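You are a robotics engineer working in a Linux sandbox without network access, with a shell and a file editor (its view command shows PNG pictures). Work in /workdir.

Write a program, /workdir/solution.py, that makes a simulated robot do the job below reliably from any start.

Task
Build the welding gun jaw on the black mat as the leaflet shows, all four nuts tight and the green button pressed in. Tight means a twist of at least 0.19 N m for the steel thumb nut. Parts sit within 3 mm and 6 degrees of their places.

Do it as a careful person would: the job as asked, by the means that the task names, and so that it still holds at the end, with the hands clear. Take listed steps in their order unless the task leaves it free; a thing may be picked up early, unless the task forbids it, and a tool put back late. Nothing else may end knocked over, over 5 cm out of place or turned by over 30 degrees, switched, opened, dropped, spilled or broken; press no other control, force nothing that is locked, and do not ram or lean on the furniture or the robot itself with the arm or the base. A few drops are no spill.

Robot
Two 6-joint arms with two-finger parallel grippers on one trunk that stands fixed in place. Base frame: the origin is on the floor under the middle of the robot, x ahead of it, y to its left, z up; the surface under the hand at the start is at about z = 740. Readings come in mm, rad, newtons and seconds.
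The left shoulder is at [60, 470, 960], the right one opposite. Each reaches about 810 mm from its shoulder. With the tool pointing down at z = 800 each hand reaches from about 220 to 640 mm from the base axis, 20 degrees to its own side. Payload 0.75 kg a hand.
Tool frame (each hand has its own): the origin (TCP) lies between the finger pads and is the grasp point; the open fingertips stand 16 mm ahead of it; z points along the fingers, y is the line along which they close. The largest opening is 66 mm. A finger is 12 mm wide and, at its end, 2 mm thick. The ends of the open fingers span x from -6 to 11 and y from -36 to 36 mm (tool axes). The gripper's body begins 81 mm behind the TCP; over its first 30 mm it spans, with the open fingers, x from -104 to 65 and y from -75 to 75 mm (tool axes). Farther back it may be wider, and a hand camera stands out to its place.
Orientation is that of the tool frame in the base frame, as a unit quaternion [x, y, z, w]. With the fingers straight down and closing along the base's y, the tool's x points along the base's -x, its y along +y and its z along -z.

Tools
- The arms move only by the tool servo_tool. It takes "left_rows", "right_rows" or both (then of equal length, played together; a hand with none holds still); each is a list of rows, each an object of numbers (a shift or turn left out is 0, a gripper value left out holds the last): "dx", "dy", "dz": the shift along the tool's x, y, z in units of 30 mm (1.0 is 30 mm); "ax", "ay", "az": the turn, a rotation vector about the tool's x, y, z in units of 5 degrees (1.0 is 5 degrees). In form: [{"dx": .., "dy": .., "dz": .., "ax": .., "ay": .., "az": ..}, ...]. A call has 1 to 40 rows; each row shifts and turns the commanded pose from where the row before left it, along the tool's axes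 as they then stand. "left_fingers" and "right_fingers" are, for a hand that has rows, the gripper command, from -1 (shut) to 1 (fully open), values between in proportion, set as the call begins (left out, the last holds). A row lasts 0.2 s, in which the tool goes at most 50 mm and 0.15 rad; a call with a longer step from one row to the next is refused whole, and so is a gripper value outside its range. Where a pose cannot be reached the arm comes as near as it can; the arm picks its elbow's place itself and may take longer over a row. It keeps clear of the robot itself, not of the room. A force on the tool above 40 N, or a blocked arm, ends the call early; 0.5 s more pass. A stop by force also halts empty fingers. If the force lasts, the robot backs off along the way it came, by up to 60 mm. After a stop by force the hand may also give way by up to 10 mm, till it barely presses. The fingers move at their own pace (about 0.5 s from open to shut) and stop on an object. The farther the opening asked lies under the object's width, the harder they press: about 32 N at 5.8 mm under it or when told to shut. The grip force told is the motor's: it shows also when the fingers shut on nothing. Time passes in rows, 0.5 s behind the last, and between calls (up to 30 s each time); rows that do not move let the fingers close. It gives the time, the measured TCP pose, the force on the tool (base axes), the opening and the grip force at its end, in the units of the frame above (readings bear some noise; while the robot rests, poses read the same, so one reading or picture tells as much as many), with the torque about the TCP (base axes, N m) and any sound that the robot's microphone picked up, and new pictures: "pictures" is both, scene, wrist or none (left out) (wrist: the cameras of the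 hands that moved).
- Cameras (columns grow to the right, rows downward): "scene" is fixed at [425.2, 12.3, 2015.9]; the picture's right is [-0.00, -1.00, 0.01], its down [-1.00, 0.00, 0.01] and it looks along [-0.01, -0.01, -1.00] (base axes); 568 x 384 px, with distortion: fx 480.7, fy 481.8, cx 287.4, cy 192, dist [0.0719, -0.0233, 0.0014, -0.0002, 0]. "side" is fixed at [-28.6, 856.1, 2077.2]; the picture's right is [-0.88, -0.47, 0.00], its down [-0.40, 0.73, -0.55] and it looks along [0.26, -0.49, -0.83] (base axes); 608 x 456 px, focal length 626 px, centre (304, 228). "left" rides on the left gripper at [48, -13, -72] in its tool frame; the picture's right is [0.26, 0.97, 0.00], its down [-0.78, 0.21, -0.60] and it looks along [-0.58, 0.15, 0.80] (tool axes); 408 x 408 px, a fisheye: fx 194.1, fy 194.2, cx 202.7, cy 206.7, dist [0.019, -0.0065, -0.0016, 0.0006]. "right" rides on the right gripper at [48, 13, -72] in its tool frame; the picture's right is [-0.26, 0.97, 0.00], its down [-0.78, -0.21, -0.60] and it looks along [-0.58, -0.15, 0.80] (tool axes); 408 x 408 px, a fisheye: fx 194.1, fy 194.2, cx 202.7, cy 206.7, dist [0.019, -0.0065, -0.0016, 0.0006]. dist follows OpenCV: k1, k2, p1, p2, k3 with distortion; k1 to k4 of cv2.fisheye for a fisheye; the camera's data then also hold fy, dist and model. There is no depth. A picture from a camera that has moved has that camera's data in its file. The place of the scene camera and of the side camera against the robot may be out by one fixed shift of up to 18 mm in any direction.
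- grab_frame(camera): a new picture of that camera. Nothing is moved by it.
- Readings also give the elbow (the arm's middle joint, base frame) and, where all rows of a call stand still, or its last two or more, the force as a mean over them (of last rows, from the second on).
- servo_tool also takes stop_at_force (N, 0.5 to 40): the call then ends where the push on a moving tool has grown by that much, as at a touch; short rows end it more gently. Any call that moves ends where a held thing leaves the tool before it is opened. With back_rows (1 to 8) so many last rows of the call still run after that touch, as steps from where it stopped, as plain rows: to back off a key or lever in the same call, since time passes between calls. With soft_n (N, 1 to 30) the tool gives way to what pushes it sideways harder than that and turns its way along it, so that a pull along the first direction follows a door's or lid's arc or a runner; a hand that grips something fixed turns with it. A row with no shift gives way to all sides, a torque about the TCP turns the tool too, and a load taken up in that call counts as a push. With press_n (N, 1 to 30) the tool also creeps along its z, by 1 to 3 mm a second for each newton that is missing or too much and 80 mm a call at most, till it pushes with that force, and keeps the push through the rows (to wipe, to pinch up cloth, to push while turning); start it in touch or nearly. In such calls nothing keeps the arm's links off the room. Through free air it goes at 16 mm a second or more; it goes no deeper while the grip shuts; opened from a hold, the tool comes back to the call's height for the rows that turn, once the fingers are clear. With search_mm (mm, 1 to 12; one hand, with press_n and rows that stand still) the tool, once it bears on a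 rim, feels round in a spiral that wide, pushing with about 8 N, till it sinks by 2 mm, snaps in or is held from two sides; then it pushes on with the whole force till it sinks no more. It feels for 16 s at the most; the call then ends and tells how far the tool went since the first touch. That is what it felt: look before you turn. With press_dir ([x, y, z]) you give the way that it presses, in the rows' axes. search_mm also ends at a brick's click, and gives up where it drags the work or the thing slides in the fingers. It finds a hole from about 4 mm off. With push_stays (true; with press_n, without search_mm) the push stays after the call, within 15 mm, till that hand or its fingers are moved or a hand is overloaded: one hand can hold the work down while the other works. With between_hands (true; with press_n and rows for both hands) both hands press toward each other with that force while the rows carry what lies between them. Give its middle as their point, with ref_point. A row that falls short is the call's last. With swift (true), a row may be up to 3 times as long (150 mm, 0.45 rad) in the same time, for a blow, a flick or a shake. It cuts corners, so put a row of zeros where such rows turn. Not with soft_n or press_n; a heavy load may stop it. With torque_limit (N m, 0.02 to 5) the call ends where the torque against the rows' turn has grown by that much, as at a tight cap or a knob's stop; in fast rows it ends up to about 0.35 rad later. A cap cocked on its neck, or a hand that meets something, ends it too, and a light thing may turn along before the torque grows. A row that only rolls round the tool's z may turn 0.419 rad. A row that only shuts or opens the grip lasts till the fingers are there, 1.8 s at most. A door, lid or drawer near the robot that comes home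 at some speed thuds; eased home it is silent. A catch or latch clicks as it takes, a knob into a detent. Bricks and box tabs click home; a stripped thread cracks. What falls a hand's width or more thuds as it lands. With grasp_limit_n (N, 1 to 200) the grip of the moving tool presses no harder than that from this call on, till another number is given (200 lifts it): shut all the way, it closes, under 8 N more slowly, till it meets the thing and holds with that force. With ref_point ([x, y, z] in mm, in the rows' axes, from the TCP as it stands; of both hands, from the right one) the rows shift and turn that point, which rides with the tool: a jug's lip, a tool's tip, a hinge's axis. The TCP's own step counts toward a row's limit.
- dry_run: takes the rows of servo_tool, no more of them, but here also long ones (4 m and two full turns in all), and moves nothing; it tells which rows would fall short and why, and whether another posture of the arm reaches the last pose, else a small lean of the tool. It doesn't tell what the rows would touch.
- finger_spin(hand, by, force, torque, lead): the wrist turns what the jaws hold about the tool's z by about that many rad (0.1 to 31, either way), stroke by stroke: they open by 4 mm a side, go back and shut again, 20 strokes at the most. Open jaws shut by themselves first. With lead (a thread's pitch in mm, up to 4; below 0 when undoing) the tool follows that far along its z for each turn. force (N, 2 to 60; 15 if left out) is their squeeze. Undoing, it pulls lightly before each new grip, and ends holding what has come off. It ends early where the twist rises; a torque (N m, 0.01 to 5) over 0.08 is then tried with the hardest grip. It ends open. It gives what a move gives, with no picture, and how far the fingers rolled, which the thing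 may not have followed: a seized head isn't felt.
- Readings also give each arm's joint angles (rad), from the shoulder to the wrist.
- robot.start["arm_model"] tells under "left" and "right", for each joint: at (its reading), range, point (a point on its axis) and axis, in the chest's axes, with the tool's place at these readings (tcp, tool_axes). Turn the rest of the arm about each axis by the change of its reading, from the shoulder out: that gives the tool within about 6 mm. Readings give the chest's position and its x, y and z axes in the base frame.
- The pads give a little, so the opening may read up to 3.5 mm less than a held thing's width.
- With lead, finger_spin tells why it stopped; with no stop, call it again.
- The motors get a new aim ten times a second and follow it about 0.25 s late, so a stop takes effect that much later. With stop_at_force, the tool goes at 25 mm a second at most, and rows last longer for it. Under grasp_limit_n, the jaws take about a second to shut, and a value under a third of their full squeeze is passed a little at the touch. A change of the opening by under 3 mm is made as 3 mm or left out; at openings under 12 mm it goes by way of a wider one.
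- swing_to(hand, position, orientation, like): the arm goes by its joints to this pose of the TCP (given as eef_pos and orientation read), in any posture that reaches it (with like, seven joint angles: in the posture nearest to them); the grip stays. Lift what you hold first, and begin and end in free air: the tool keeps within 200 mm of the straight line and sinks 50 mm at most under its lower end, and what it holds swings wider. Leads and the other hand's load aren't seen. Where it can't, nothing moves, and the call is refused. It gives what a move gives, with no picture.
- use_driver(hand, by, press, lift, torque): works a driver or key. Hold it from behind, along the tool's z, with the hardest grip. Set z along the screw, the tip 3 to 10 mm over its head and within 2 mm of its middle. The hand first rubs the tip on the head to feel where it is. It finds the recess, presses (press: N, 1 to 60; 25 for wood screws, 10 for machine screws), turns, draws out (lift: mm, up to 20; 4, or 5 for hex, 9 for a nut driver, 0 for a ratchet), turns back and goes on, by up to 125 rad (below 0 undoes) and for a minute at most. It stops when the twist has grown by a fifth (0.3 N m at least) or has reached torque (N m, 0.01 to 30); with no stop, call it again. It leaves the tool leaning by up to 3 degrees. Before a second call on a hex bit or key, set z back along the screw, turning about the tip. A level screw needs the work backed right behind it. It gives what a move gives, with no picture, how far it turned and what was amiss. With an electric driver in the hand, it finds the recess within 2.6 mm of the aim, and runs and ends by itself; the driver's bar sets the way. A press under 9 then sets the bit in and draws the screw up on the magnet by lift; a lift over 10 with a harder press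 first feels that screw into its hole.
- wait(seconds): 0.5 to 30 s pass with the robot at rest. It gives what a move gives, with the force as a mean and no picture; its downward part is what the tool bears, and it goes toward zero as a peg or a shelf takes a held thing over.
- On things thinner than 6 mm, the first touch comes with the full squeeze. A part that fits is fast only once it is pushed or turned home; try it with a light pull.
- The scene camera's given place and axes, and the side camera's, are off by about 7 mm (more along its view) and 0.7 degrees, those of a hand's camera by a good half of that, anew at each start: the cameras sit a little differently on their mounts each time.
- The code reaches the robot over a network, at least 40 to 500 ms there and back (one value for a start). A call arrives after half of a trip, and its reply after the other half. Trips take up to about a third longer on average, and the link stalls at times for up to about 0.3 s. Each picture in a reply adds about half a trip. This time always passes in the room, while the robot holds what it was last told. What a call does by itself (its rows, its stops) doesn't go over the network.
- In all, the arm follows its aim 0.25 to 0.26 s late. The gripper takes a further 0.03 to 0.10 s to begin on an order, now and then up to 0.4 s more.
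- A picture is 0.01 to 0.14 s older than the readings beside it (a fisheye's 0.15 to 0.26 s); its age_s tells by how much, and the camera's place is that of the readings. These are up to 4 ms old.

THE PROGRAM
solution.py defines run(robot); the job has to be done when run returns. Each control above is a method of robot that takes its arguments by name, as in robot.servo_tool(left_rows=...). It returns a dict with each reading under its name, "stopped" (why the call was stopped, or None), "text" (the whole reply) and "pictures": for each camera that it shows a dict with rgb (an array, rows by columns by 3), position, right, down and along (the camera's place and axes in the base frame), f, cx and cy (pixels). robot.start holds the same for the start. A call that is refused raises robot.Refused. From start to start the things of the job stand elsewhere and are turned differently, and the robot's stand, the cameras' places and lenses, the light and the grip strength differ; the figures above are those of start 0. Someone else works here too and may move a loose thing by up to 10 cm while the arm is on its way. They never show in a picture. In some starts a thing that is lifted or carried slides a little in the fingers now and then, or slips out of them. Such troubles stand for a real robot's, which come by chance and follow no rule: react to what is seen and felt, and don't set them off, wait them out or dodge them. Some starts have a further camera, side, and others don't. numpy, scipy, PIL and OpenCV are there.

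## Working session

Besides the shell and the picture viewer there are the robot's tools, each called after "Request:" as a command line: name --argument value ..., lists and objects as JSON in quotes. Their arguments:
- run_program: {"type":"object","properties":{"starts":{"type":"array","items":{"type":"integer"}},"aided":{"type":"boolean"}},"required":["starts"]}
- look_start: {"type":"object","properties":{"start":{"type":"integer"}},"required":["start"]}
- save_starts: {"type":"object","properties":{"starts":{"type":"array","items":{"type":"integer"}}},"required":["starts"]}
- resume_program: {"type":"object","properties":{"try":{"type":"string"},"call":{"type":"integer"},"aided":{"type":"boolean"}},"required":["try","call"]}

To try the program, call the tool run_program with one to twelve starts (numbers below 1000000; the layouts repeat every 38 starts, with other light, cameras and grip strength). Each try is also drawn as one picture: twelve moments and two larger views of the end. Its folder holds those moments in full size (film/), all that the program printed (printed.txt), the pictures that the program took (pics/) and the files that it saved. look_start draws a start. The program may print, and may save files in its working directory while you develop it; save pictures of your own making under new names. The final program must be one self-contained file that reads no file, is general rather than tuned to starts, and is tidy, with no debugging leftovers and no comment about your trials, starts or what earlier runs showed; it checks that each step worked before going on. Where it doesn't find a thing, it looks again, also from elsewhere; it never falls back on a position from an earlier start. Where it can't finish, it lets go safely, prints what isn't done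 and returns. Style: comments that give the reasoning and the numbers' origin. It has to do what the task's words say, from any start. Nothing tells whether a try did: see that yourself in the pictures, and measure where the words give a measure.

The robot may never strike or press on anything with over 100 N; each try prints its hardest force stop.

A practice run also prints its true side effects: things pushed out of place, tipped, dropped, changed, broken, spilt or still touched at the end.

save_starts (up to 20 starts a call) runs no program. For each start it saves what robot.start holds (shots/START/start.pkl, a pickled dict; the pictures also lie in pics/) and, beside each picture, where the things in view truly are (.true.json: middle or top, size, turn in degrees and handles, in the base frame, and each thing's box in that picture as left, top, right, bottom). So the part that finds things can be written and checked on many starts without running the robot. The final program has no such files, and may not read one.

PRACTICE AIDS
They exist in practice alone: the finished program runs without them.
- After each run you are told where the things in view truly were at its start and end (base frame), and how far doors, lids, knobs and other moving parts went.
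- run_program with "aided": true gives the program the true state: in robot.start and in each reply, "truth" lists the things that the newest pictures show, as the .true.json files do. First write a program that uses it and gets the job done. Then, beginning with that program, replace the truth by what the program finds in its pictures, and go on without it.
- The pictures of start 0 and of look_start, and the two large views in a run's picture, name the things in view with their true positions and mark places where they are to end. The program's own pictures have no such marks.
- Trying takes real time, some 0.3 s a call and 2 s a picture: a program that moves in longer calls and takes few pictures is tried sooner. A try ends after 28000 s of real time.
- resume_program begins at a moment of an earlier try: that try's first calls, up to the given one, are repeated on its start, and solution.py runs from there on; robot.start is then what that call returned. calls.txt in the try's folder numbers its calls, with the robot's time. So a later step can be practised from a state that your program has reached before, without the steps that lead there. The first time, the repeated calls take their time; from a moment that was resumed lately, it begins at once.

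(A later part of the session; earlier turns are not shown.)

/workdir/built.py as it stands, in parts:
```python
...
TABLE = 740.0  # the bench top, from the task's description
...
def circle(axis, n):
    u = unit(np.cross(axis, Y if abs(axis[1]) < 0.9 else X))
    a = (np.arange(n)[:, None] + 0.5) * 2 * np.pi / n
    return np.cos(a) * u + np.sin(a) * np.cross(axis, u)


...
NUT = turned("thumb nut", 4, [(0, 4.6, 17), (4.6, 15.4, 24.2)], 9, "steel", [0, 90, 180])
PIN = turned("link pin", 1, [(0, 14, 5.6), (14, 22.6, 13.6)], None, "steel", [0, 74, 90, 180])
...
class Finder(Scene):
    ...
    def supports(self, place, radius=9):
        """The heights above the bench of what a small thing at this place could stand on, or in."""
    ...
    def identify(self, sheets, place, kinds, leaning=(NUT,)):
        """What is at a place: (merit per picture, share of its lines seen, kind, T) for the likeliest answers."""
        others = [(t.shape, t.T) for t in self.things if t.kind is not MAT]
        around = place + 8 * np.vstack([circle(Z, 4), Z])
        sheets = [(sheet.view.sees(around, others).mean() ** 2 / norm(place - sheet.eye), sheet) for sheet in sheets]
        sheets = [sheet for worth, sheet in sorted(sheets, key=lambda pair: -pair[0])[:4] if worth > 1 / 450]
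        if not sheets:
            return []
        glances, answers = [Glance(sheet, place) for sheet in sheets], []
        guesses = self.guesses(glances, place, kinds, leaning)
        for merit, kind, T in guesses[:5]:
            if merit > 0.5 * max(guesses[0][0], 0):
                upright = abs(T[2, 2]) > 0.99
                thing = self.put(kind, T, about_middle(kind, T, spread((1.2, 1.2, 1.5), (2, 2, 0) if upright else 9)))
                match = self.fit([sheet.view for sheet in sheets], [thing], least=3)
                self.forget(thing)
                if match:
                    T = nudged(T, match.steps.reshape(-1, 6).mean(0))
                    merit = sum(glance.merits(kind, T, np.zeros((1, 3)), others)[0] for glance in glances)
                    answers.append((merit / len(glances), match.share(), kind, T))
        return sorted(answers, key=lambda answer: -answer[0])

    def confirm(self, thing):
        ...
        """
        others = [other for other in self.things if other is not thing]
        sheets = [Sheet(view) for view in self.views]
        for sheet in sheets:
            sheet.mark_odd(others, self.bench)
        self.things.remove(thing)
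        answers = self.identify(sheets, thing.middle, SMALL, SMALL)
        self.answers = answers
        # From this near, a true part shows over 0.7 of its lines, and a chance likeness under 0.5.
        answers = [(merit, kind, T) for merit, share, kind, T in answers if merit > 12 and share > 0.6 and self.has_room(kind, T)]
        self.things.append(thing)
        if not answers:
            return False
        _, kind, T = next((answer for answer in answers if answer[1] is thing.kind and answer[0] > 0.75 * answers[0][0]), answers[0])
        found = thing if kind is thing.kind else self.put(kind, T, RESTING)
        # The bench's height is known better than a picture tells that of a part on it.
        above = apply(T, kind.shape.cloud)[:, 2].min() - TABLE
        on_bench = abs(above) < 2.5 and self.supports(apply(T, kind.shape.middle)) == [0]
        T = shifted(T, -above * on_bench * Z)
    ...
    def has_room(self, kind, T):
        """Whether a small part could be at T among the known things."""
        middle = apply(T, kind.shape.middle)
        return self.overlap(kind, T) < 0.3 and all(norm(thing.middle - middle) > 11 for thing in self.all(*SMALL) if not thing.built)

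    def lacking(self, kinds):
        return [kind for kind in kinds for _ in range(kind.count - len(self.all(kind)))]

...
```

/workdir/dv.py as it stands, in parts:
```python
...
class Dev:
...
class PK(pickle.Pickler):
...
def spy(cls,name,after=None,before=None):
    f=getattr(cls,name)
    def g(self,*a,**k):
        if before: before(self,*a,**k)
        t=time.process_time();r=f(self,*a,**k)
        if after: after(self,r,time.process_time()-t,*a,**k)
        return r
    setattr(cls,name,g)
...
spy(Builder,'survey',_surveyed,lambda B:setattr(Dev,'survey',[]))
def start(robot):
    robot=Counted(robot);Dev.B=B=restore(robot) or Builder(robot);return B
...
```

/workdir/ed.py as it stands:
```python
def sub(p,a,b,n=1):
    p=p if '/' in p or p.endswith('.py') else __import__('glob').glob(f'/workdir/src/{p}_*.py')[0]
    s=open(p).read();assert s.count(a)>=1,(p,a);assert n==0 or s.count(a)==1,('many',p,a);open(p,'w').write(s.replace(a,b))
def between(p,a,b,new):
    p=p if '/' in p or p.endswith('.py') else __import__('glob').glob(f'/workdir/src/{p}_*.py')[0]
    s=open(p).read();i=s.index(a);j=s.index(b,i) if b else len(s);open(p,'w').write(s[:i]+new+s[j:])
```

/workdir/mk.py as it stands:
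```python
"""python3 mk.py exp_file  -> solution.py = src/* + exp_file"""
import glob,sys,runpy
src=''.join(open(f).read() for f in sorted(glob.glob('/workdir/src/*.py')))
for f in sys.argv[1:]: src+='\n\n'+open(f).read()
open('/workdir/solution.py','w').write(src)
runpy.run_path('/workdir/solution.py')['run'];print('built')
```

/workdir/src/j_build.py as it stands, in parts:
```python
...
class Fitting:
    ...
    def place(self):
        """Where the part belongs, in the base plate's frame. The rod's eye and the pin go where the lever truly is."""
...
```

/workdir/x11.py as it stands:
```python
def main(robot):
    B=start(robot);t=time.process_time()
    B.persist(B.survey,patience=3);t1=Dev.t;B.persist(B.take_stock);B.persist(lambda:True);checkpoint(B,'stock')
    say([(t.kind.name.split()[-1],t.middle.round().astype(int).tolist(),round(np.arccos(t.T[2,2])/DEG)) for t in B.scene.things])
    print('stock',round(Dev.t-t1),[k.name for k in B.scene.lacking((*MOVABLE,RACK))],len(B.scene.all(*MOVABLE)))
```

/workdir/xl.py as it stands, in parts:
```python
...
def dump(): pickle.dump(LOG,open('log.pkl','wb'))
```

View /workdir/v/a.png

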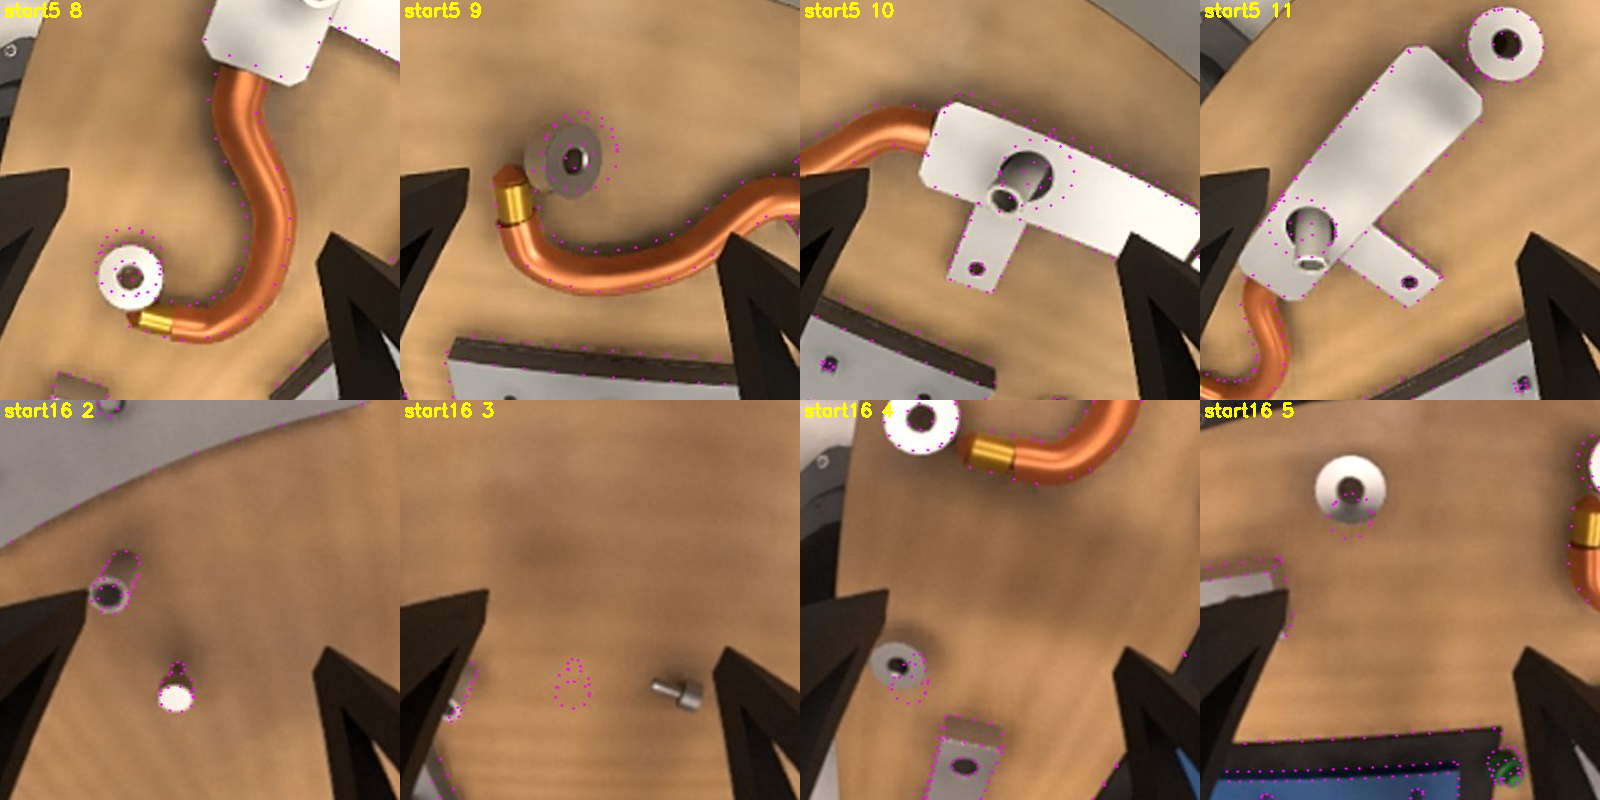

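```bash
cd /workdir; cat > e5.py <<'E'
from ed import *
sub('g','''        around = place + 8 * np.vstack([circle(Z, 4), Z])
''','''        top = max((TABLE + level + 4 for level in self.supports(place) if level < 30), default=0)
        around = np.r_[place[:2], max(place[2], top)] + 8 * np.vstack([circle(Z, 4), Z])
''')
sub('g','''        # From this near, a true part shows over 0.7 of its lines, and a chance likeness under 0.5.
        answers = [(merit, kind, T) for merit, share, kind, T in answers if merit > 12 and share > 0.6 and self.has_room(kind, T)]
''','''        # From this near, a true part shows about 0.8 of its lines, and a chance likeness under 0.5.
        # A hole in bare metal looks like a pin's head, and one part too many has to be very plain.
        least = lambda kind: 40 if not self.lacking([kind]) else 25 if kind in (PIN, NUT) else 12
        answers = [(merit, kind, T) for merit, share, kind, T in answers
                   if merit > least(kind) and share > (0.5 if merit > 45 else 0.6) and self.has_room(kind, T)]
''')
sub('dv.py',"def start(robot):",'''def _cf(s,t):
    Dev.cf+=1
    if Dev.cf<12: s.answers=None;PK(open(f'cf_{Dev.calls}.pkl','wb')).dump((s,t))
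Dev.cf=0
spy(Finder,'confirm',None,_cf)
def start(robot):''')
E
python3 e5.py; python3 mk.py dv.py x11.py
```

```text
built
```

Request:
run_program --starts '[5,13,14,15,17,18,19,20,21,22,23,24]'

```text
start 5: the program ran to its end; ended at 799 s after 204 calls; force stops 0; side effects: none; picture: runs/039_start5/film.png
truly, at the start (base frame, mm): brown insulating strip middle [223.0, -327.0, 744.0], turned 16.0 degrees; white insulating sleeve middle [267.0, 387.0, 756.0], turned 122.0 degrees; white thrust washer middle [559.0, 393.0, 769.0], turned -92.0 degrees; brown insulating washer middle [554.0, 243.0, 768.0], turned -92.0 degrees; brown insulating strip middle [322.0, -475.0, 743.0], turned -81.0 degrees; white insulating sleeve middle [624.0, 387.0, 755.0], turned -79.0 degrees; white thrust washer middle [556.0, 318.0, 769.0], turned -92.0 degrees; brown insulating washer middle [499.0, 245.0, 768.0], turned -92.0 degrees; straight copper arm middle [273.0, 36.0, 749.0], turned -90.0 degrees; brass pivot bush middle [516.0, 193.0, 749.0], turned 0.0 degrees; hooked copper arm middle [291.0, 353.0, 749.0], turned -83.0 degrees; small air cylinder middle [314.0, -239.0, 754.0], turned -179.0 degrees; steel link pin middle [453.0, 470.0, 751.0], turned -172.0 degrees; black spacer middle [454.0, 231.0, 767.0], turned 160.0 degrees; blue handle plate middle [496.0, -358.0, 760.0], turned -63.0 degrees; green trigger button middle [559.0, 51.0, 749.0], turned 125.0 degrees
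truly, at the end (base frame, mm): brown insulating strip middle [223.0, -327.0, 744.0], turned 16.0 degrees; white insulating sleeve middle [267.0, 387.0, 756.0], turned 122.0 degrees; white thrust washer middle [559.0, 393.0, 769.0], turned -92.0 degrees; brown insulating washer middle [554.0, 243.0, 768.0], turned -92.0 degrees; brown insulating strip middle [322.0, -475.0, 743.0], turned -81.0 degrees; white insulating sleeve middle [624.0, 387.0, 755.0], turned -79.0 degrees; white thrust washer middle [556.0, 318.0, 769.0], turned -92.0 degrees; brown insulating washer middle [499.0, 245.0, 768.0], turned -92.0 degrees; straight copper arm middle [273.0, 36.0, 749.0], turned -90.0 degrees; brass pivot bush middle [516.0, 193.0, 749.0], turned 0.0 degrees; hooked copper arm middle [291.0, 353.0, 749.0], turned -83.0 degrees; small air cylinder middle [314.0, -239.0, 754.0], turned -179.0 degrees; steel link pin middle [453.0, 470.0, 751.0], turned -172.0 degrees; black spacer middle [454.0, 231.0, 767.0], turned 160.0 degrees; blue handle plate middle [496.0, -358.0, 760.0], turned -63.0 degrees; green trigger button middle [559.0, 51.0, 749.0], turned 125.0 degrees
stock 709 ['white sleeve'] 19

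start 13: the program ran to its end; ended at 127 s after 30 calls; force stops 0; side effects: none; picture: runs/039_start13/film.png
truly, at the start (base frame, mm): brown insulating strip middle [305.0, -235.0, 755.0], turned -104.0 degrees; white insulating sleeve middle [563.0, 269.0, 758.0], turned 174.0 degrees; white thrust washer middle [580.0, 487.0, 769.0], turned -90.0 degrees; brown insulating washer middle [580.0, 337.0, 768.0], turned -90.0 degrees; brown insulating strip middle [362.0, -249.0, 755.0], turned -104.0 degrees; white insulating sleeve middle [490.0, 284.0, 748.0], turned -178.0 degrees; white thrust washer middle [580.0, 412.0, 769.0], turned -90.0 degrees; brown insulating washer middle [525.0, 337.0, 768.0], turned -90.0 degrees; straight copper arm middle [346.0, 79.0, 749.0], turned -91.0 degrees; brass pivot bush middle [622.0, 110.0, 755.0], turned -115.0 degrees; hooked copper arm middle [330.0, 407.0, 749.0], turned -90.0 degrees; small air cylinder middle [441.0, -224.0, 754.0], turned -96.0 degrees; steel link pin middle [340.0, 259.0, 751.0], turned -38.0 degrees; black spacer middle [642.0, 337.0, 749.0], turned -29.0 degrees; blue handle plate middle [593.0, -254.0, 760.0], turned -41.0 degrees; green trigger button middle [260.0, 167.0, 749.0], turned 71.0 degrees
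truly, at the end (base frame, mm): brown insulating strip middle [305.0, -235.0, 755.0], turned -104.0 degrees; white insulating sleeve middle [563.0, 269.0, 758.0], turned 174.0 degrees; white thrust washer middle [580.0, 487.0, 769.0], turned -90.0 degrees; brown insulating washer middle [580.0, 337.0, 768.0], turned -90.0 degrees; brown insulating strip middle [362.0, -249.0, 755.0], turned -104.0 degrees; white insulating sleeve middle [490.0, 284.0, 748.0], turned -178.0 degrees; white thrust washer middle [580.0, 412.0, 769.0], turned -90.0 degrees; brown insulating washer middle [525.0, 337.0, 768.0], turned -90.0 degrees; straight copper arm middle [346.0, 79.0, 749.0], turned -91.0 degrees; brass pivot bush middle [622.0, 110.0, 755.0], turned -115.0 degrees; hooked copper arm middle [330.0, 407.0, 749.0], turned -90.0 degrees; small air cylinder middle [441.0, -224.0, 754.0], turned -96.0 degrees; steel link pin middle [340.0, 259.0, 751.0], turned -38.0 degrees; black spacer middle [642.0, 337.0, 749.0], turned -29.0 degrees; blue handle plate middle [593.0, -254.0, 760.0], turned -41.0 degrees; green trigger button middle [260.0, 167.0, 749.0], turned 71.0 degrees
stock 39 [] 20

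start 14: the program ran to its end; ended at 182 s after 42 calls; force stops 0; side effects: none; picture: runs/039_start14/film.png
truly, at the start (base frame, mm): brown insulating strip middle [326.0, -291.0, 755.0], turned -62.0 degrees; white insulating sleeve middle [267.0, 248.0, 755.0], turned -144.0 degrees; white thrust washer middle [580.0, 437.0, 769.0], turned -90.0 degrees; brown insulating washer middle [580.0, 287.0, 768.0], turned -90.0 degrees; brown insulating strip middle [377.0, -264.0, 755.0], turned -62.0 degrees; white insulating sleeve middle [650.0, 205.0, 755.0], turned 24.0 degrees; white thrust washer middle [580.0, 362.0, 769.0], turned -90.0 degrees; brown insulating washer middle [525.0, 287.0, 768.0], turned -90.0 degrees; straight copper arm middle [343.0, 45.0, 749.0], turned -90.0 degrees; brass pivot bush middle [476.0, 237.0, 756.0], turned 149.0 degrees; hooked copper arm middle [330.0, 357.0, 749.0], turned -90.0 degrees; small air cylinder middle [478.0, -230.0, 754.0], turned 107.0 degrees; steel link pin middle [557.0, 548.0, 751.0], turned -94.0 degrees; black spacer middle [408.0, 519.0, 749.0], turned 2.0 degrees; blue handle plate middle [740.0, -291.0, 760.0], turned -100.0 degrees; green trigger button middle [296.0, 135.0, 749.0], turned -89.0 degrees
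truly, at the end (base frame, mm): brown insulating strip middle [326.0, -291.0, 755.0], turned -62.0 degrees; white insulating sleeve middle [267.0, 248.0, 755.0], turned -144.0 degrees; white thrust washer middle [580.0, 437.0, 769.0], turned -90.0 degrees; brown insulating washer middle [580.0, 287.0, 768.0], turned -90.0 degrees; brown insulating strip middle [377.0, -264.0, 755.0], turned -62.0 degrees; white insulating sleeve middle [650.0, 205.0, 755.0], turned 24.0 degrees; white thrust washer middle [580.0, 362.0, 769.0], turned -90.0 degrees; brown insulating washer middle [525.0, 287.0, 768.0], turned -90.0 degrees; straight copper arm middle [343.0, 45.0, 749.0], turned -90.0 degrees; brass pivot bush middle [476.0, 237.0, 756.0], turned 149.0 degrees; hooked copper arm middle [330.0, 357.0, 749.0], turned -90.0 degrees; small air cylinder middle [478.0, -230.0, 754.0], turned 107.0 degrees; steel link pin middle [557.0, 548.0, 751.0], turned -94.0 degrees; black spacer middle [408.0, 519.0, 749.0], turned 2.0 degrees; blue handle plate middle [740.0, -291.0, 760.0], turned -100.0 degrees; green trigger button middle [296.0, 135.0, 749.0], turned -89.0 degrees
stock 95 [] 20

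start 15: the program ran to its end; ended at 167 s after 38 calls; force stops 0; side effects: none; picture: runs/039_start15/film.png
truly, at the start (base frame, mm): brown insulating strip middle [315.0, -299.0, 755.0], turned -87.0 degrees; white insulating sleeve middle [543.0, 254.0, 773.0], turned -103.0 degrees; white thrust washer middle [580.0, 437.0, 769.0], turned -90.0 degrees; brown insulating washer middle [580.0, 287.0, 768.0], turned -90.0 degrees; brown insulating strip middle [373.0, -295.0, 755.0], turned -87.0 degrees; white insulating sleeve middle [631.0, 235.0, 755.0], turned 130.0 degrees; white thrust washer middle [580.0, 362.0, 769.0], turned -90.0 degrees; brown insulating washer middle [525.0, 287.0, 768.0], turned -90.0 degrees; straight copper arm middle [384.0, 40.0, 749.0], turned -95.0 degrees; brass pivot bush middle [484.0, 254.0, 773.0], turned -174.0 degrees; hooked copper arm middle [328.0, 382.0, 749.0], turned -88.0 degrees; small air cylinder middle [482.0, -262.0, 754.0], turned -53.0 degrees; steel link pin middle [545.0, 545.0, 751.0], turned 78.0 degrees; black spacer middle [439.0, 488.0, 749.0], turned 52.0 degrees; blue handle plate middle [644.0, -349.0, 760.0], turned 100.0 degrees; green trigger button middle [335.0, 221.0, 749.0], turned -90.0 degrees
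truly, at the end (base frame, mm): brown insulating strip middle [315.0, -299.0, 755.0], turned -87.0 degrees; white insulating sleeve middle [543.0, 254.0, 773.0], turned -103.0 degrees; white thrust washer middle [580.0, 437.0, 769.0], turned -90.0 degrees; brown insulating washer middle [580.0, 287.0, 768.0], turned -90.0 degrees; brown insulating strip middle [373.0, -295.0, 755.0], turned -87.0 degrees; white insulating sleeve middle [631.0, 235.0, 755.0], turned 130.0 degrees; white thrust washer middle [580.0, 362.0, 769.0], turned -90.0 degrees; brown insulating washer middle [525.0, 287.0, 768.0], turned -90.0 degrees; straight copper arm middle [384.0, 40.0, 749.0], turned -95.0 degrees; brass pivot bush middle [484.0, 254.0, 773.0], turned -174.0 degrees; hooked copper arm middle [328.0, 382.0, 749.0], turned -88.0 degrees; small air cylinder middle [482.0, -262.0, 754.0], turned -53.0 degrees; steel link pin middle [545.0, 545.0, 751.0], turned 78.0 degrees; black spacer middle [439.0, 488.0, 749.0], turned 52.0 degrees; blue handle plate middle [644.0, -349.0, 760.0], turned 100.0 degrees; green trigger button middle [335.0, 221.0, 749.0], turned -90.0 degrees
stock 70 [] 20

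start 17: the program ran to its end; ended at 143 s after 32 calls; force stops 0; side effects: none; picture: runs/039_start17/film.png
truly, at the start (base frame, mm): brown insulating strip middle [305.0, -205.0, 755.0], turned -77.0 degrees; white insulating sleeve middle [265.0, 347.0, 755.0], turned 109.0 degrees; white thrust washer middle [580.0, 437.0, 769.0], turned -90.0 degrees; brown insulating washer middle [580.0, 287.0, 768.0], turned -90.0 degrees; brown insulating strip middle [361.0, -192.0, 755.0], turned -77.0 degrees; white insulating sleeve middle [297.0, 317.0, 746.0], turned -43.0 degrees; white thrust washer middle [580.0, 362.0, 769.0], turned -90.0 degrees; brown insulating washer middle [525.0, 287.0, 768.0], turned -90.0 degrees; straight copper arm middle [339.0, 61.0, 749.0], turned -110.0 degrees; brass pivot bush middle [481.0, 356.0, 773.0], turned -38.0 degrees; hooked copper arm middle [330.0, 357.0, 749.0], turned -90.0 degrees; small air cylinder middle [462.0, -227.0, 754.0], turned -90.0 degrees; steel link pin middle [430.0, 540.0, 751.0], turned -65.0 degrees; black spacer middle [488.0, 543.0, 749.0], turned -47.0 degrees; blue handle plate middle [649.0, -326.0, 760.0], turned 115.0 degrees; green trigger button middle [550.0, 240.0, 749.0], turned -46.0 degrees
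truly, at the end (base frame, mm): brown insulating strip middle [305.0, -205.0, 755.0], turned -77.0 degrees; white insulating sleeve middle [265.0, 347.0, 755.0], turned 109.0 degrees; white thrust washer middle [580.0, 437.0, 769.0], turned -90.0 degrees; brown insulating washer middle [580.0, 287.0, 768.0], turned -90.0 degrees; brown insulating strip middle [361.0, -192.0, 755.0], turned -77.0 degrees; white insulating sleeve middle [297.0, 317.0, 746.0], turned -43.0 degrees; white thrust washer middle [580.0, 362.0, 769.0], turned -90.0 degrees; brown insulating washer middle [525.0, 287.0, 768.0], turned -90.0 degrees; straight copper arm middle [339.0, 61.0, 749.0], turned -110.0 degrees; brass pivot bush middle [481.0, 356.0, 773.0], turned -38.0 degrees; hooked copper arm middle [330.0, 357.0, 749.0], turned -90.0 degrees; small air cylinder middle [462.0, -227.0, 754.0], turned -90.0 degrees; steel link pin middle [430.0, 540.0, 751.0], turned -65.0 degrees; black spacer middle [488.0, 543.0, 749.0], turned -47.0 degrees; blue handle plate middle [649.0, -326.0, 760.0], turned 115.0 degrees; green trigger button middle [550.0, 240.0, 749.0], turned -46.0 degrees
stock 50 [] 20

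start 18: the program ran to its end; ended at 92 s after 28 calls; force stops 0; side effects: none; picture: runs/039_start18/film.png
truly, at the start (base frame, mm): brown insulating strip middle [247.0, -265.0, 755.0], turned -78.0 degrees; white insulating sleeve middle [566.0, 224.0, 773.0], turned 73.0 degrees; white thrust washer middle [530.0, 387.0, 769.0], turned -90.0 degrees; brown insulating washer middle [530.0, 237.0, 768.0], turned -90.0 degrees; brown insulating strip middle [304.0, -253.0, 755.0], turned -78.0 degrees; white insulating sleeve middle [428.0, 370.0, 773.0], turned 14.0 degrees; white thrust washer middle [530.0, 312.0, 769.0], turned -90.0 degrees; brown insulating washer middle [475.0, 237.0, 768.0], turned -90.0 degrees; straight copper arm middle [281.0, 1.0, 749.0], turned -78.0 degrees; brass pivot bush middle [225.0, 310.0, 755.0], turned -159.0 degrees; hooked copper arm middle [280.0, 307.0, 749.0], turned -90.0 degrees; small air cylinder middle [370.0, -325.0, 754.0], turned 84.0 degrees; steel link pin middle [294.0, 516.0, 751.0], turned -165.0 degrees; black spacer middle [297.0, 464.0, 749.0], turned -31.0 degrees; blue handle plate middle [551.0, -367.0, 760.0], turned -140.0 degrees; green trigger button middle [599.0, 185.0, 749.0], turned 89.0 degrees
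truly, at the end (base frame, mm): brown insulating strip middle [247.0, -265.0, 755.0], turned -78.0 degrees; white insulating sleeve middle [566.0, 224.0, 773.0], turned 73.0 degrees; white thrust washer middle [530.0, 387.0, 769.0], turned -90.0 degrees; brown insulating washer middle [530.0, 237.0, 768.0], turned -90.0 degrees; brown insulating strip middle [304.0, -253.0, 755.0], turned -78.0 degrees; white insulating sleeve middle [428.0, 370.0, 773.0], turned 14.0 degrees; white thrust washer middle [530.0, 312.0, 769.0], turned -90.0 degrees; brown insulating washer middle [475.0, 237.0, 768.0], turned -90.0 degrees; straight copper arm middle [281.0, 1.0, 749.0], turned -78.0 degrees; brass pivot bush middle [225.0, 310.0, 755.0], turned -159.0 degrees; hooked copper arm middle [280.0, 307.0, 749.0], turned -90.0 degrees; small air cylinder middle [370.0, -325.0, 754.0], turned 84.0 degrees; steel link pin middle [294.0, 516.0, 751.0], turned -165.0 degrees; black spacer middle [297.0, 464.0, 749.0], turned -31.0 degrees; blue handle plate middle [551.0, -367.0, 760.0], turned -140.0 degrees; green trigger button middle [599.0, 185.0, 749.0], turned 89.0 degrees
stock 0 [] 20

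start 19: the program ran to its end; ended at 133 s after 32 calls; force stops 0; side effects: none; picture: runs/039_start19/film.png
truly, at the start (base frame, mm): brown insulating strip middle [352.0, -234.0, 755.0], turned -82.0 degrees; white insulating sleeve middle [507.0, 280.0, 746.0], turned 69.0 degrees; white thrust washer middle [630.0, 487.0, 769.0], turned -90.0 degrees; brown insulating washer middle [630.0, 337.0, 768.0], turned -90.0 degrees; brown insulating strip middle [410.0, -226.0, 755.0], turned -82.0 degrees; white insulating sleeve middle [317.0, 424.0, 755.0], turned 128.0 degrees; white thrust washer middle [630.0, 412.0, 769.0], turned -90.0 degrees; brown insulating washer middle [575.0, 337.0, 768.0], turned -90.0 degrees; straight copper arm middle [428.0, 59.0, 749.0], turned -86.0 degrees; brass pivot bush middle [384.0, 265.0, 749.0], turned -149.0 degrees; hooked copper arm middle [363.0, 392.0, 749.0], turned -90.0 degrees; small air cylinder middle [488.0, -206.0, 754.0], turned 91.0 degrees; steel link pin middle [631.0, 284.0, 751.0], turned -7.0 degrees; black spacer middle [438.0, 188.0, 749.0], turned 89.0 degrees; blue handle plate middle [688.0, -269.0, 760.0], turned -28.0 degrees; green trigger button middle [332.0, 115.0, 749.0], turned 117.0 degrees
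truly, at the end (base frame, mm): brown insulating strip middle [352.0, -234.0, 755.0], turned -82.0 degrees; white insulating sleeve middle [507.0, 280.0, 746.0], turned 69.0 degrees; white thrust washer middle [630.0, 487.0, 769.0], turned -90.0 degrees; brown insulating washer middle [630.0, 337.0, 768.0], turned -90.0 degrees; brown insulating strip middle [410.0, -226.0, 755.0], turned -82.0 degrees; white insulating sleeve middle [317.0, 424.0, 755.0], turned 128.0 degrees; white thrust washer middle [630.0, 412.0, 769.0], turned -90.0 degrees; brown insulating washer middle [575.0, 337.0, 768.0], turned -90.0 degrees; straight copper arm middle [428.0, 59.0, 749.0], turned -86.0 degrees; brass pivot bush middle [384.0, 265.0, 749.0], turned -149.0 degrees; hooked copper arm middle [363.0, 392.0, 749.0], turned -90.0 degrees; small air cylinder middle [488.0, -206.0, 754.0], turned 91.0 degrees; steel link pin middle [631.0, 284.0, 751.0], turned -7.0 degrees; black spacer middle [438.0, 188.0, 749.0], turned 89.0 degrees; blue handle plate middle [688.0, -269.0, 760.0], turned -28.0 degrees; green trigger button middle [332.0, 115.0, 749.0], turned 117.0 degrees
stock 46 [] 20

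start 20: the program ran to its end; ended at 137 s after 30 calls; force stops 0; side effects: none; picture: runs/039_start20/film.png
truly, at the start (base frame, mm): brown insulating strip middle [226.0, -273.0, 755.0], turned -106.0 degrees; white insulating sleeve middle [279.0, 286.0, 755.0], turned -119.0 degrees; white thrust washer middle [480.0, 387.0, 769.0], turned -90.0 degrees; brown insulating washer middle [480.0, 237.0, 768.0], turned -90.0 degrees; brown insulating strip middle [282.0, -289.0, 755.0], turned -106.0 degrees; white insulating sleeve middle [299.0, 436.0, 755.0], turned -7.0 degrees; white thrust washer middle [480.0, 312.0, 769.0], turned -90.0 degrees; brown insulating washer middle [425.0, 237.0, 768.0], turned -90.0 degrees; straight copper arm middle [258.0, -46.0, 749.0], turned -90.0 degrees; brass pivot bush middle [204.0, 187.0, 755.0], turned -133.0 degrees; hooked copper arm middle [230.0, 307.0, 749.0], turned -90.0 degrees; small air cylinder middle [410.0, -259.0, 754.0], turned -172.0 degrees; steel link pin middle [612.0, 260.0, 751.0], turned 177.0 degrees; black spacer middle [441.0, 443.0, 749.0], turned -78.0 degrees; blue handle plate middle [504.0, -394.0, 760.0], turned -17.0 degrees; green trigger button middle [395.0, 486.0, 749.0], turned 76.0 degrees
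truly, at the end (base frame, mm): brown insulating strip middle [226.0, -273.0, 755.0], turned -106.0 degrees; white insulating sleeve middle [279.0, 286.0, 755.0], turned -119.0 degrees; white thrust washer middle [480.0, 387.0, 769.0], turned -90.0 degrees; brown insulating washer middle [480.0, 237.0, 768.0], turned -90.0 degrees; brown insulating strip middle [282.0, -289.0, 755.0], turned -106.0 degrees; white insulating sleeve middle [299.0, 436.0, 755.0], turned -7.0 degrees; white thrust washer middle [480.0, 312.0, 769.0], turned -90.0 degrees; brown insulating washer middle [425.0, 237.0, 768.0], turned -90.0 degrees; straight copper arm middle [258.0, -46.0, 749.0], turned -90.0 degrees; brass pivot bush middle [204.0, 187.0, 755.0], turned -133.0 degrees; hooked copper arm middle [230.0, 307.0, 749.0], turned -90.0 degrees; small air cylinder middle [410.0, -259.0, 754.0], turned -172.0 degrees; steel link pin middle [612.0, 260.0, 751.0], turned 177.0 degrees; black spacer middle [441.0, 443.0, 749.0], turned -78.0 degrees; blue handle plate middle [504.0, -394.0, 760.0], turned -17.0 degrees; green trigger button middle [395.0, 486.0, 749.0], turned 76.0 degrees
stock 40 [] 20

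start 21: the program ran to its end; ended at 150 s after 34 calls; force stops 0; side effects: none; picture: runs/039_start21/film.png
truly, at the start (base frame, mm): brown insulating strip middle [299.0, -341.0, 755.0], turned -86.0 degrees; white insulating sleeve middle [344.0, 474.0, 755.0], turned -16.0 degrees; white thrust washer middle [580.0, 387.0, 769.0], turned -90.0 degrees; brown insulating washer middle [580.0, 237.0, 768.0], turned -90.0 degrees; brown insulating strip middle [357.0, -336.0, 755.0], turned -86.0 degrees; white insulating sleeve middle [406.0, 189.0, 746.0], turned 59.0 degrees; white thrust washer middle [580.0, 312.0, 769.0], turned -90.0 degrees; brown insulating washer middle [525.0, 237.0, 768.0], turned -90.0 degrees; straight copper arm middle [382.0, -54.0, 749.0], turned -85.0 degrees; brass pivot bush middle [520.0, 452.0, 755.0], turned -61.0 degrees; hooked copper arm middle [311.0, 353.0, 749.0], turned -91.0 degrees; small air cylinder middle [434.0, -335.0, 754.0], turned -104.0 degrees; steel link pin middle [636.0, 94.0, 751.0], turned -7.0 degrees; black spacer middle [464.0, 243.0, 767.0], turned -76.0 degrees; blue handle plate middle [589.0, -365.0, 760.0], turned -48.0 degrees; green trigger button middle [631.0, 382.0, 749.0], turned 100.0 degrees
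truly, at the end (base frame, mm): brown insulating strip middle [299.0, -341.0, 755.0], turned -86.0 degrees; white insulating sleeve middle [344.0, 474.0, 755.0], turned -16.0 degrees; white thrust washer middle [580.0, 387.0, 769.0], turned -90.0 degrees; brown insulating washer middle [580.0, 237.0, 768.0], turned -90.0 degrees; brown insulating strip middle [357.0, -336.0, 755.0], turned -86.0 degrees; white insulating sleeve middle [406.0, 189.0, 746.0], turned 59.0 degrees; white thrust washer middle [580.0, 312.0, 769.0], turned -90.0 degrees; brown insulating washer middle [525.0, 237.0, 768.0], turned -90.0 degrees; straight copper arm middle [382.0, -54.0, 749.0], turned -85.0 degrees; brass pivot bush middle [520.0, 452.0, 755.0], turned -61.0 degrees; hooked copper arm middle [311.0, 353.0, 749.0], turned -91.0 degrees; small air cylinder middle [434.0, -335.0, 754.0], turned -104.0 degrees; steel link pin middle [636.0, 94.0, 751.0], turned -7.0 degrees; black spacer middle [464.0, 243.0, 767.0], turned -76.0 degrees; blue handle plate middle [589.0, -365.0, 760.0], turned -48.0 degrees; green trigger button middle [631.0, 382.0, 749.0], turned 100.0 degrees
stock 55 [] 20

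start 22: the program ran to its end; ended at 160 s after 36 calls; force stops 0; side effects: none; picture: runs/039_start22/film.png
truly, at the start (base frame, mm): brown insulating strip middle [286.0, -233.0, 755.0], turned -80.0 degrees; white insulating sleeve middle [551.0, 487.0, 755.0], turned 9.0 degrees; white thrust washer middle [530.0, 437.0, 769.0], turned -90.0 degrees; brown insulating washer middle [530.0, 287.0, 768.0], turned -90.0 degrees; brown insulating strip middle [343.0, -224.0, 755.0], turned -80.0 degrees; white insulating sleeve middle [578.0, 417.0, 755.0], turned -69.0 degrees; white thrust washer middle [530.0, 362.0, 769.0], turned -90.0 degrees; brown insulating washer middle [475.0, 287.0, 768.0], turned -90.0 degrees; straight copper arm middle [285.0, 40.0, 749.0], turned -90.0 degrees; brass pivot bush middle [337.0, 172.0, 749.0], turned -91.0 degrees; hooked copper arm middle [263.0, 359.0, 749.0], turned -90.0 degrees; small air cylinder middle [427.0, -303.0, 754.0], turned -87.0 degrees; steel link pin middle [579.0, 212.0, 751.0], turned 0.0 degrees; black spacer middle [609.0, 486.0, 749.0], turned -144.0 degrees; blue handle plate middle [558.0, -302.0, 760.0], turned 11.0 degrees; green trigger button middle [620.0, 379.0, 749.0], turned 151.0 degrees
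truly, at the end (base frame, mm): brown insulating strip middle [286.0, -233.0, 755.0], turned -80.0 degrees; white insulating sleeve middle [551.0, 487.0, 755.0], turned 9.0 degrees; white thrust washer middle [530.0, 437.0, 769.0], turned -90.0 degrees; brown insulating washer middle [530.0, 287.0, 768.0], turned -90.0 degrees; brown insulating strip middle [343.0, -224.0, 755.0], turned -80.0 degrees; white insulating sleeve middle [578.0, 417.0, 755.0], turned -69.0 degrees; white thrust washer middle [530.0, 362.0, 769.0], turned -90.0 degrees; brown insulating washer middle [475.0, 287.0, 768.0], turned -90.0 degrees; straight copper arm middle [285.0, 40.0, 749.0], turned -90.0 degrees; brass pivot bush middle [337.0, 172.0, 749.0], turned -91.0 degrees; hooked copper arm middle [263.0, 359.0, 749.0], turned -90.0 degrees; small air cylinder middle [427.0, -303.0, 754.0], turned -87.0 degrees; steel link pin middle [579.0, 212.0, 751.0], turned 0.0 degrees; black spacer middle [609.0, 486.0, 749.0], turned -144.0 degrees; blue handle plate middle [558.0, -302.0, 760.0], turned 11.0 degrees; green trigger button middle [620.0, 379.0, 749.0], turned 151.0 degrees
stock 68 [] 20

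start 23: the program ran to its end; ended at 804 s after 202 calls; force stops 0; side effects: none; picture: runs/039_start23/film.png
truly, at the start (base frame, mm): brown insulating strip middle [299.0, -389.0, 755.0], turned -93.0 degrees; white insulating sleeve middle [589.0, 432.0, 755.0], turned 21.0 degrees; white thrust washer middle [580.0, 337.0, 769.0], turned -90.0 degrees; brown insulating washer middle [580.0, 187.0, 768.0], turned -90.0 degrees; brown insulating strip middle [357.0, -392.0, 755.0], turned -93.0 degrees; white insulating sleeve middle [456.0, 142.0, 755.0], turned 67.0 degrees; white thrust washer middle [580.0, 262.0, 769.0], turned -90.0 degrees; brown insulating washer middle [525.0, 187.0, 768.0], turned -90.0 degrees; straight copper arm middle [276.0, -53.0, 749.0], turned -91.0 degrees; brass pivot bush middle [345.0, 131.0, 755.0], turned 121.0 degrees; hooked copper arm middle [311.0, 227.0, 749.0], turned 78.0 degrees; small air cylinder middle [422.0, -396.0, 754.0], turned -89.0 degrees; steel link pin middle [476.0, 414.0, 751.0], turned -17.0 degrees; black spacer middle [647.0, 363.0, 749.0], turned 168.0 degrees; blue handle plate middle [572.0, -391.0, 760.0], turned -119.0 degrees; green trigger button middle [678.0, 248.0, 749.0], turned -63.0 degrees
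truly, at the end (base frame, mm): brown insulating strip middle [299.0, -389.0, 755.0], turned -93.0 degrees; white insulating sleeve middle [589.0, 432.0, 755.0], turned 21.0 degrees; white thrust washer middle [580.0, 337.0, 769.0], turned -90.0 degrees; brown insulating washer middle [580.0, 187.0, 768.0], turned -90.0 degrees; brown insulating strip middle [357.0, -392.0, 755.0], turned -93.0 degrees; white thrust washer middle [580.0, 262.0, 769.0], turned -90.0 degrees; brown insulating washer middle [525.0, 187.0, 768.0], turned -90.0 degrees; straight copper arm middle [276.0, -53.0, 749.0], turned -91.0 degrees; brass pivot bush middle [345.0, 131.0, 755.0], turned 121.0 degrees; hooked copper arm middle [311.0, 227.0, 749.0], turned 78.0 degrees; small air cylinder middle [422.0, -396.0, 754.0], turned -89.0 degrees; steel link pin middle [476.0, 414.0, 751.0], turned -17.0 degrees; black spacer middle [647.0, 363.0, 749.0], turned 168.0 degrees; blue handle plate middle [572.0, -391.0, 760.0], turned -119.0 degrees; green trigger button middle [678.0, 248.0, 749.0], turned -63.0 degrees; steel thumb nut middle [335.0, 51.0, 748.0], turned 97.0 degrees
stock 717 ['thumb nut'] 19

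start 24: the program ran to its end; ended at 410 s after 102 calls; force stops 0; side effects: none; picture: runs/039_start24/film.png
truly, at the start (base frame, mm): brown insulating strip middle [311.0, -372.0, 755.0], turned -88.0 degrees; white insulating sleeve middle [301.0, 266.0, 773.0], turned 158.0 degrees; white thrust washer middle [584.0, 326.0, 769.0], turned -90.0 degrees; brown insulating washer middle [583.0, 176.0, 768.0], turned -90.0 degrees; brown insulating strip middle [369.0, -370.0, 755.0], turned -88.0 degrees; white insulating sleeve middle [484.0, 271.0, 773.0], turned -157.0 degrees; white thrust washer middle [583.0, 251.0, 769.0], turned -90.0 degrees; brown insulating washer middle [528.0, 176.0, 768.0], turned -90.0 degrees; straight copper arm middle [325.0, -95.0, 749.0], turned -84.0 degrees; brass pivot bush middle [663.0, 187.0, 755.0], turned 8.0 degrees; hooked copper arm middle [327.0, 254.0, 749.0], turned -84.0 degrees; small air cylinder middle [468.0, -405.0, 754.0], turned -59.0 degrees; steel link pin middle [487.0, 422.0, 751.0], turned 89.0 degrees; black spacer middle [341.0, 41.0, 749.0], turned -83.0 degrees; blue handle plate middle [635.0, -394.0, 760.0], turned 11.0 degrees; green trigger button middle [678.0, 356.0, 749.0], turned -139.0 degrees
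truly, at the end (base frame, mm): brown insulating strip middle [311.0, -372.0, 755.0], turned -88.0 degrees; white insulating sleeve middle [301.0, 266.0, 773.0], turned 158.0 degrees; white thrust washer middle [584.0, 326.0, 769.0], turned -90.0 degrees; brown insulating washer middle [583.0, 176.0, 768.0], turned -90.0 degrees; brown insulating strip middle [369.0, -370.0, 755.0], turned -88.0 degrees; white insulating sleeve middle [484.0, 271.0, 773.0], turned -157.0 degrees; white thrust washer middle [583.0, 251.0, 769.0], turned -90.0 degrees; brown insulating washer middle [528.0, 176.0, 768.0], turned -90.0 degrees; straight copper arm middle [325.0, -95.0, 749.0], turned -84.0 degrees; brass pivot bush middle [663.0, 187.0, 755.0], turned 8.0 degrees; hooked copper arm middle [327.0, 254.0, 749.0], turned -84.0 degrees; small air cylinder middle [468.0, -405.0, 754.0], turned -59.0 degrees; steel link pin middle [487.0, 422.0, 751.0], turned 89.0 degrees; black spacer middle [341.0, 41.0, 749.0], turned -83.0 degrees; blue handle plate middle [635.0, -394.0, 760.0], turned 11.0 degrees; green trigger button middle [678.0, 356.0, 749.0], turned -139.0 degrees
stock 316 [] 20
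```

```bash
cd /workdir; for s in 5 23 24; do echo "== $s"; grep -v '    o[0-9]' runs/039_start$s/log.txt | grep -v '\[\] cpu' | sed 's/confirm //; s/np.float64//g' | cut -c1-150 | sed '1d;$d' | awk 'NR<9 || /True|found|SEARCH/' | head -14; done; tail -1 runs/039_start23/log.txt | cut -c1-1000; grep -h "confirm.*True" runs/03[89]_*/log.txt | sed -E "s/.*confirm (.*) True \[[^]]*\] \[\('([a-z]*)', ([0-9]*), ([0-9.]*), ([0-9]*)\).*/\2 \3 \4/" | sort | tr '\n' ';'
```

```text
== 5
[30 128s]   thumb nut False [272. 390. 759.] [('nut', 25, 0.53, 29), ('nut', 22, 0.39, 126), ('nut', 19, 0.45, 100), ('nut', 16, 0.59, 61), ('nut', 13
[32 139s]   white sleeve True [626. 390. 755.] [('sleeve', 89, 1.0, 1)] cpu0.4
[34 147s]   brown washer True [500. 248. 768.] [('washer', 98, 0.99, 2), ('washer', 89, 0.85, 15), ('washer', 68, 0.74, 41)] cpu1.4
[34 147s]   SEARCH thumb nut None
[36 156s]   thumb nut True [266. 270. 749.] [('nut', 82, 0.59, 0), ('nut', 68, 0.54, 88), ('nut', 54, 0.47, 180)] cpu0.5
[36 156s]   found [array([390., 491., 748.]), array([555., 452., 748.]), array([260., 486., 748.]), array([266., 270., 749.])]
[36 156s]   SEARCH white sleeve None
[44 186s]   white sleeve False [ 534. -326.  755.] [('pin', -2, 0.42, 146)] cpu1.6
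[201 794s]   TROUBLE the white sleeve was not found
== 23
[30 128s]   thumb nut False [297.  78. 745.] [('nut', 29, 0.44, 92), ('nut', 24, 0.43, 1), ('nut', 24, 0.45, 178), ('pin', 22, 0.5, 78), ('pin', 21, 0
[32 135s]   thumb nut True [302. 226. 752.] [('nut', 58, 0.71, 90), ('nut', 35, 0.37, 179), ('nut', 32, 0.41, 1)] cpu0.5
[34 145s]   black spacer True [646. 365. 748.] [('spacer', 102, 0.96, 0)] cpu0.3
[34 145s]   SEARCH thumb nut None
[36 154s]   thumb nut False [276. 198. 748.] [('nut', 24, 0.3, 66), ('nut', 24, 0.47, 99), ('nut', 21, 0.36, 36), ('pin', 19, 0.49, 81), ('nut', 17, 0
[44 184s]   thumb nut False [468. 216. 756.] [('pin', 4, 0.47, 36), ('pin', 1, 0.54, 117), ('pin', 1, 0.49, 149), ('pin', 1, 0.24, 180)] cpu1.4
[100 406s]   thumb nut False [327. 186. 760.] [('nut', 21, 0.36, 146), ('nut', 19, 0.37, 1), ('nut', 19, 0.54, 178), ('nut', 18, 0.32, 129), ('nut', 9
[104 422s]   thumb nut False [ 616. -400.  748.] [('pin', 5, 0.43, 147)] cpu0.8
[199 800s]   TROUBLE the thumb nut was not found
== 24
[30 132s]   thumb nut False [320. 375. 750.] [('nut', 34, 0.42, 82), ('nut', 24, 0.44, 1), ('spacer', 20, 0.39, 84)] cpu0.5
[34 147s]   thumb nut False [ 337. -348.  753.] [('nut', 18, 0.39, 35), ('nut', 13, 0.37, 59), ('spacer', 11, 0.52, 55), ('nut', 11, 0.4, 143), ('pin'
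[38 164s]   green button True [686. 350. 747.] [('button', 98, 0.96, 1), ('button', 78, 0.7, 180), ('button', 68, 0.68, 77)] cpu0.4
[40 172s]   white sleeve True [489. 266. 773.] [('sleeve', 62, 0.97, 1)] cpu0.4
[40 172s]   SEARCH thumb nut None
[52 220s]   thumb nut False [358. 292. 748.] [('nut', 19, 0.44, 113), ('pin', 18, 0.49, 64), ('pin', 18, 0.35, 83), ('pin', 17, 0.53, 89), ('pin', 15,
[56 235s]   thumb nut False [ 382. -436.  756.] [('washer', 20, 0.44, 35), ('washer', 19, 0.44, 53)] cpu0.8
[60 251s]   thumb nut False [476. 200. 756.] [('pin', 2, 0.4, 147), ('pin', 0, 0.46, 43)] cpu1.3
[102 410s]   found [array([449., 239., 766.]), array([648., 100., 747.]), array([579., 123., 751.]), array([308., 287., 751.])]
[202 804s] [('plate', [505, 10, 774], 0), ('mat', [504, -54, 741], 0), ('tray', [504, 264, 753], 0), ('arm', [271, -51, 749], 0), ('arm', [309, 227, 748], 0), ('plate', [572, -389, 759], 0), ('strip', [298, -388, 755], 0), ('strip', [356, -391, 755], 0), ('cylinder', [422, -395, 754], 0), ('rack', [326, -389, 746], 0), ('leaflet', [767, -30, 869], 0), ('washer', [579, 264, 767], 0), ('nut', [334, 52, 748], 1), ('washer', [580, 340, 766], 1), ('nut', [401, 103, 748], 0), ('bush', [344, 133, 755], 1), ('washer', [524, 189, 768], 3), ('button', [677, 250, 748], 0), ('washer', [579, 189, 768], 3), ('sleeve', [455, 144, 755], 1), ('pin', [474, 417, 751], 0), ('sleeve', [589, 435, 754], 1), ('nut', [302, 225, 752], 90), ('spacer', [646, 365, 748], 0)]
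bush 132 0.94;bush 137 0.98;bush 58 0.58;button 73 0.99;button 76 0.98;button 88 0.95;button 92 0.97;button 97 0.93;button 98 0.96;nut 108 0.69;nut 108 0.72;nut 108 0.74;nut 114 0.77;nut 36 0.62;nut 41 0.66;nut 51 0.77;nut 58 0.71;nut 65 0.73;nut 66 0.54;nut 76 0.61;nut 82 0.59;pin 31 0.65;pin 43 0.75;pin 43 0.79;pin 47 0.91;pin 50 0.91;pin 55 0.77;pin 62 0.91;pin 63 0.89;pin 65 0.92;pin 65 0.94;sleeve 22 0.87;sleeve 39 0.72;sleeve 44 0.98;sleeve 53 0.72;sleeve 54 0.94;sleeve 59 0.94;sleeve 62 0.97;sleeve 72 0.9;sleeve 78 0.97;sleeve 81 0.99;sleeve 82 0.95;sleeve 85 0.98;sleeve 88 0.93;sleeve 88 0.98;sleeve 89 1.0;sleeve 90 0.91;spacer 102 0.96;spacer 61 0.86;spacer 63 0.8;spacer 89 0.95;spacer 94 0.91;washer 103 1.0;washer 85 0.95;washer 93 1.0;washer 94 0.99;washer 96 0.99;washer 98 0.99;
```

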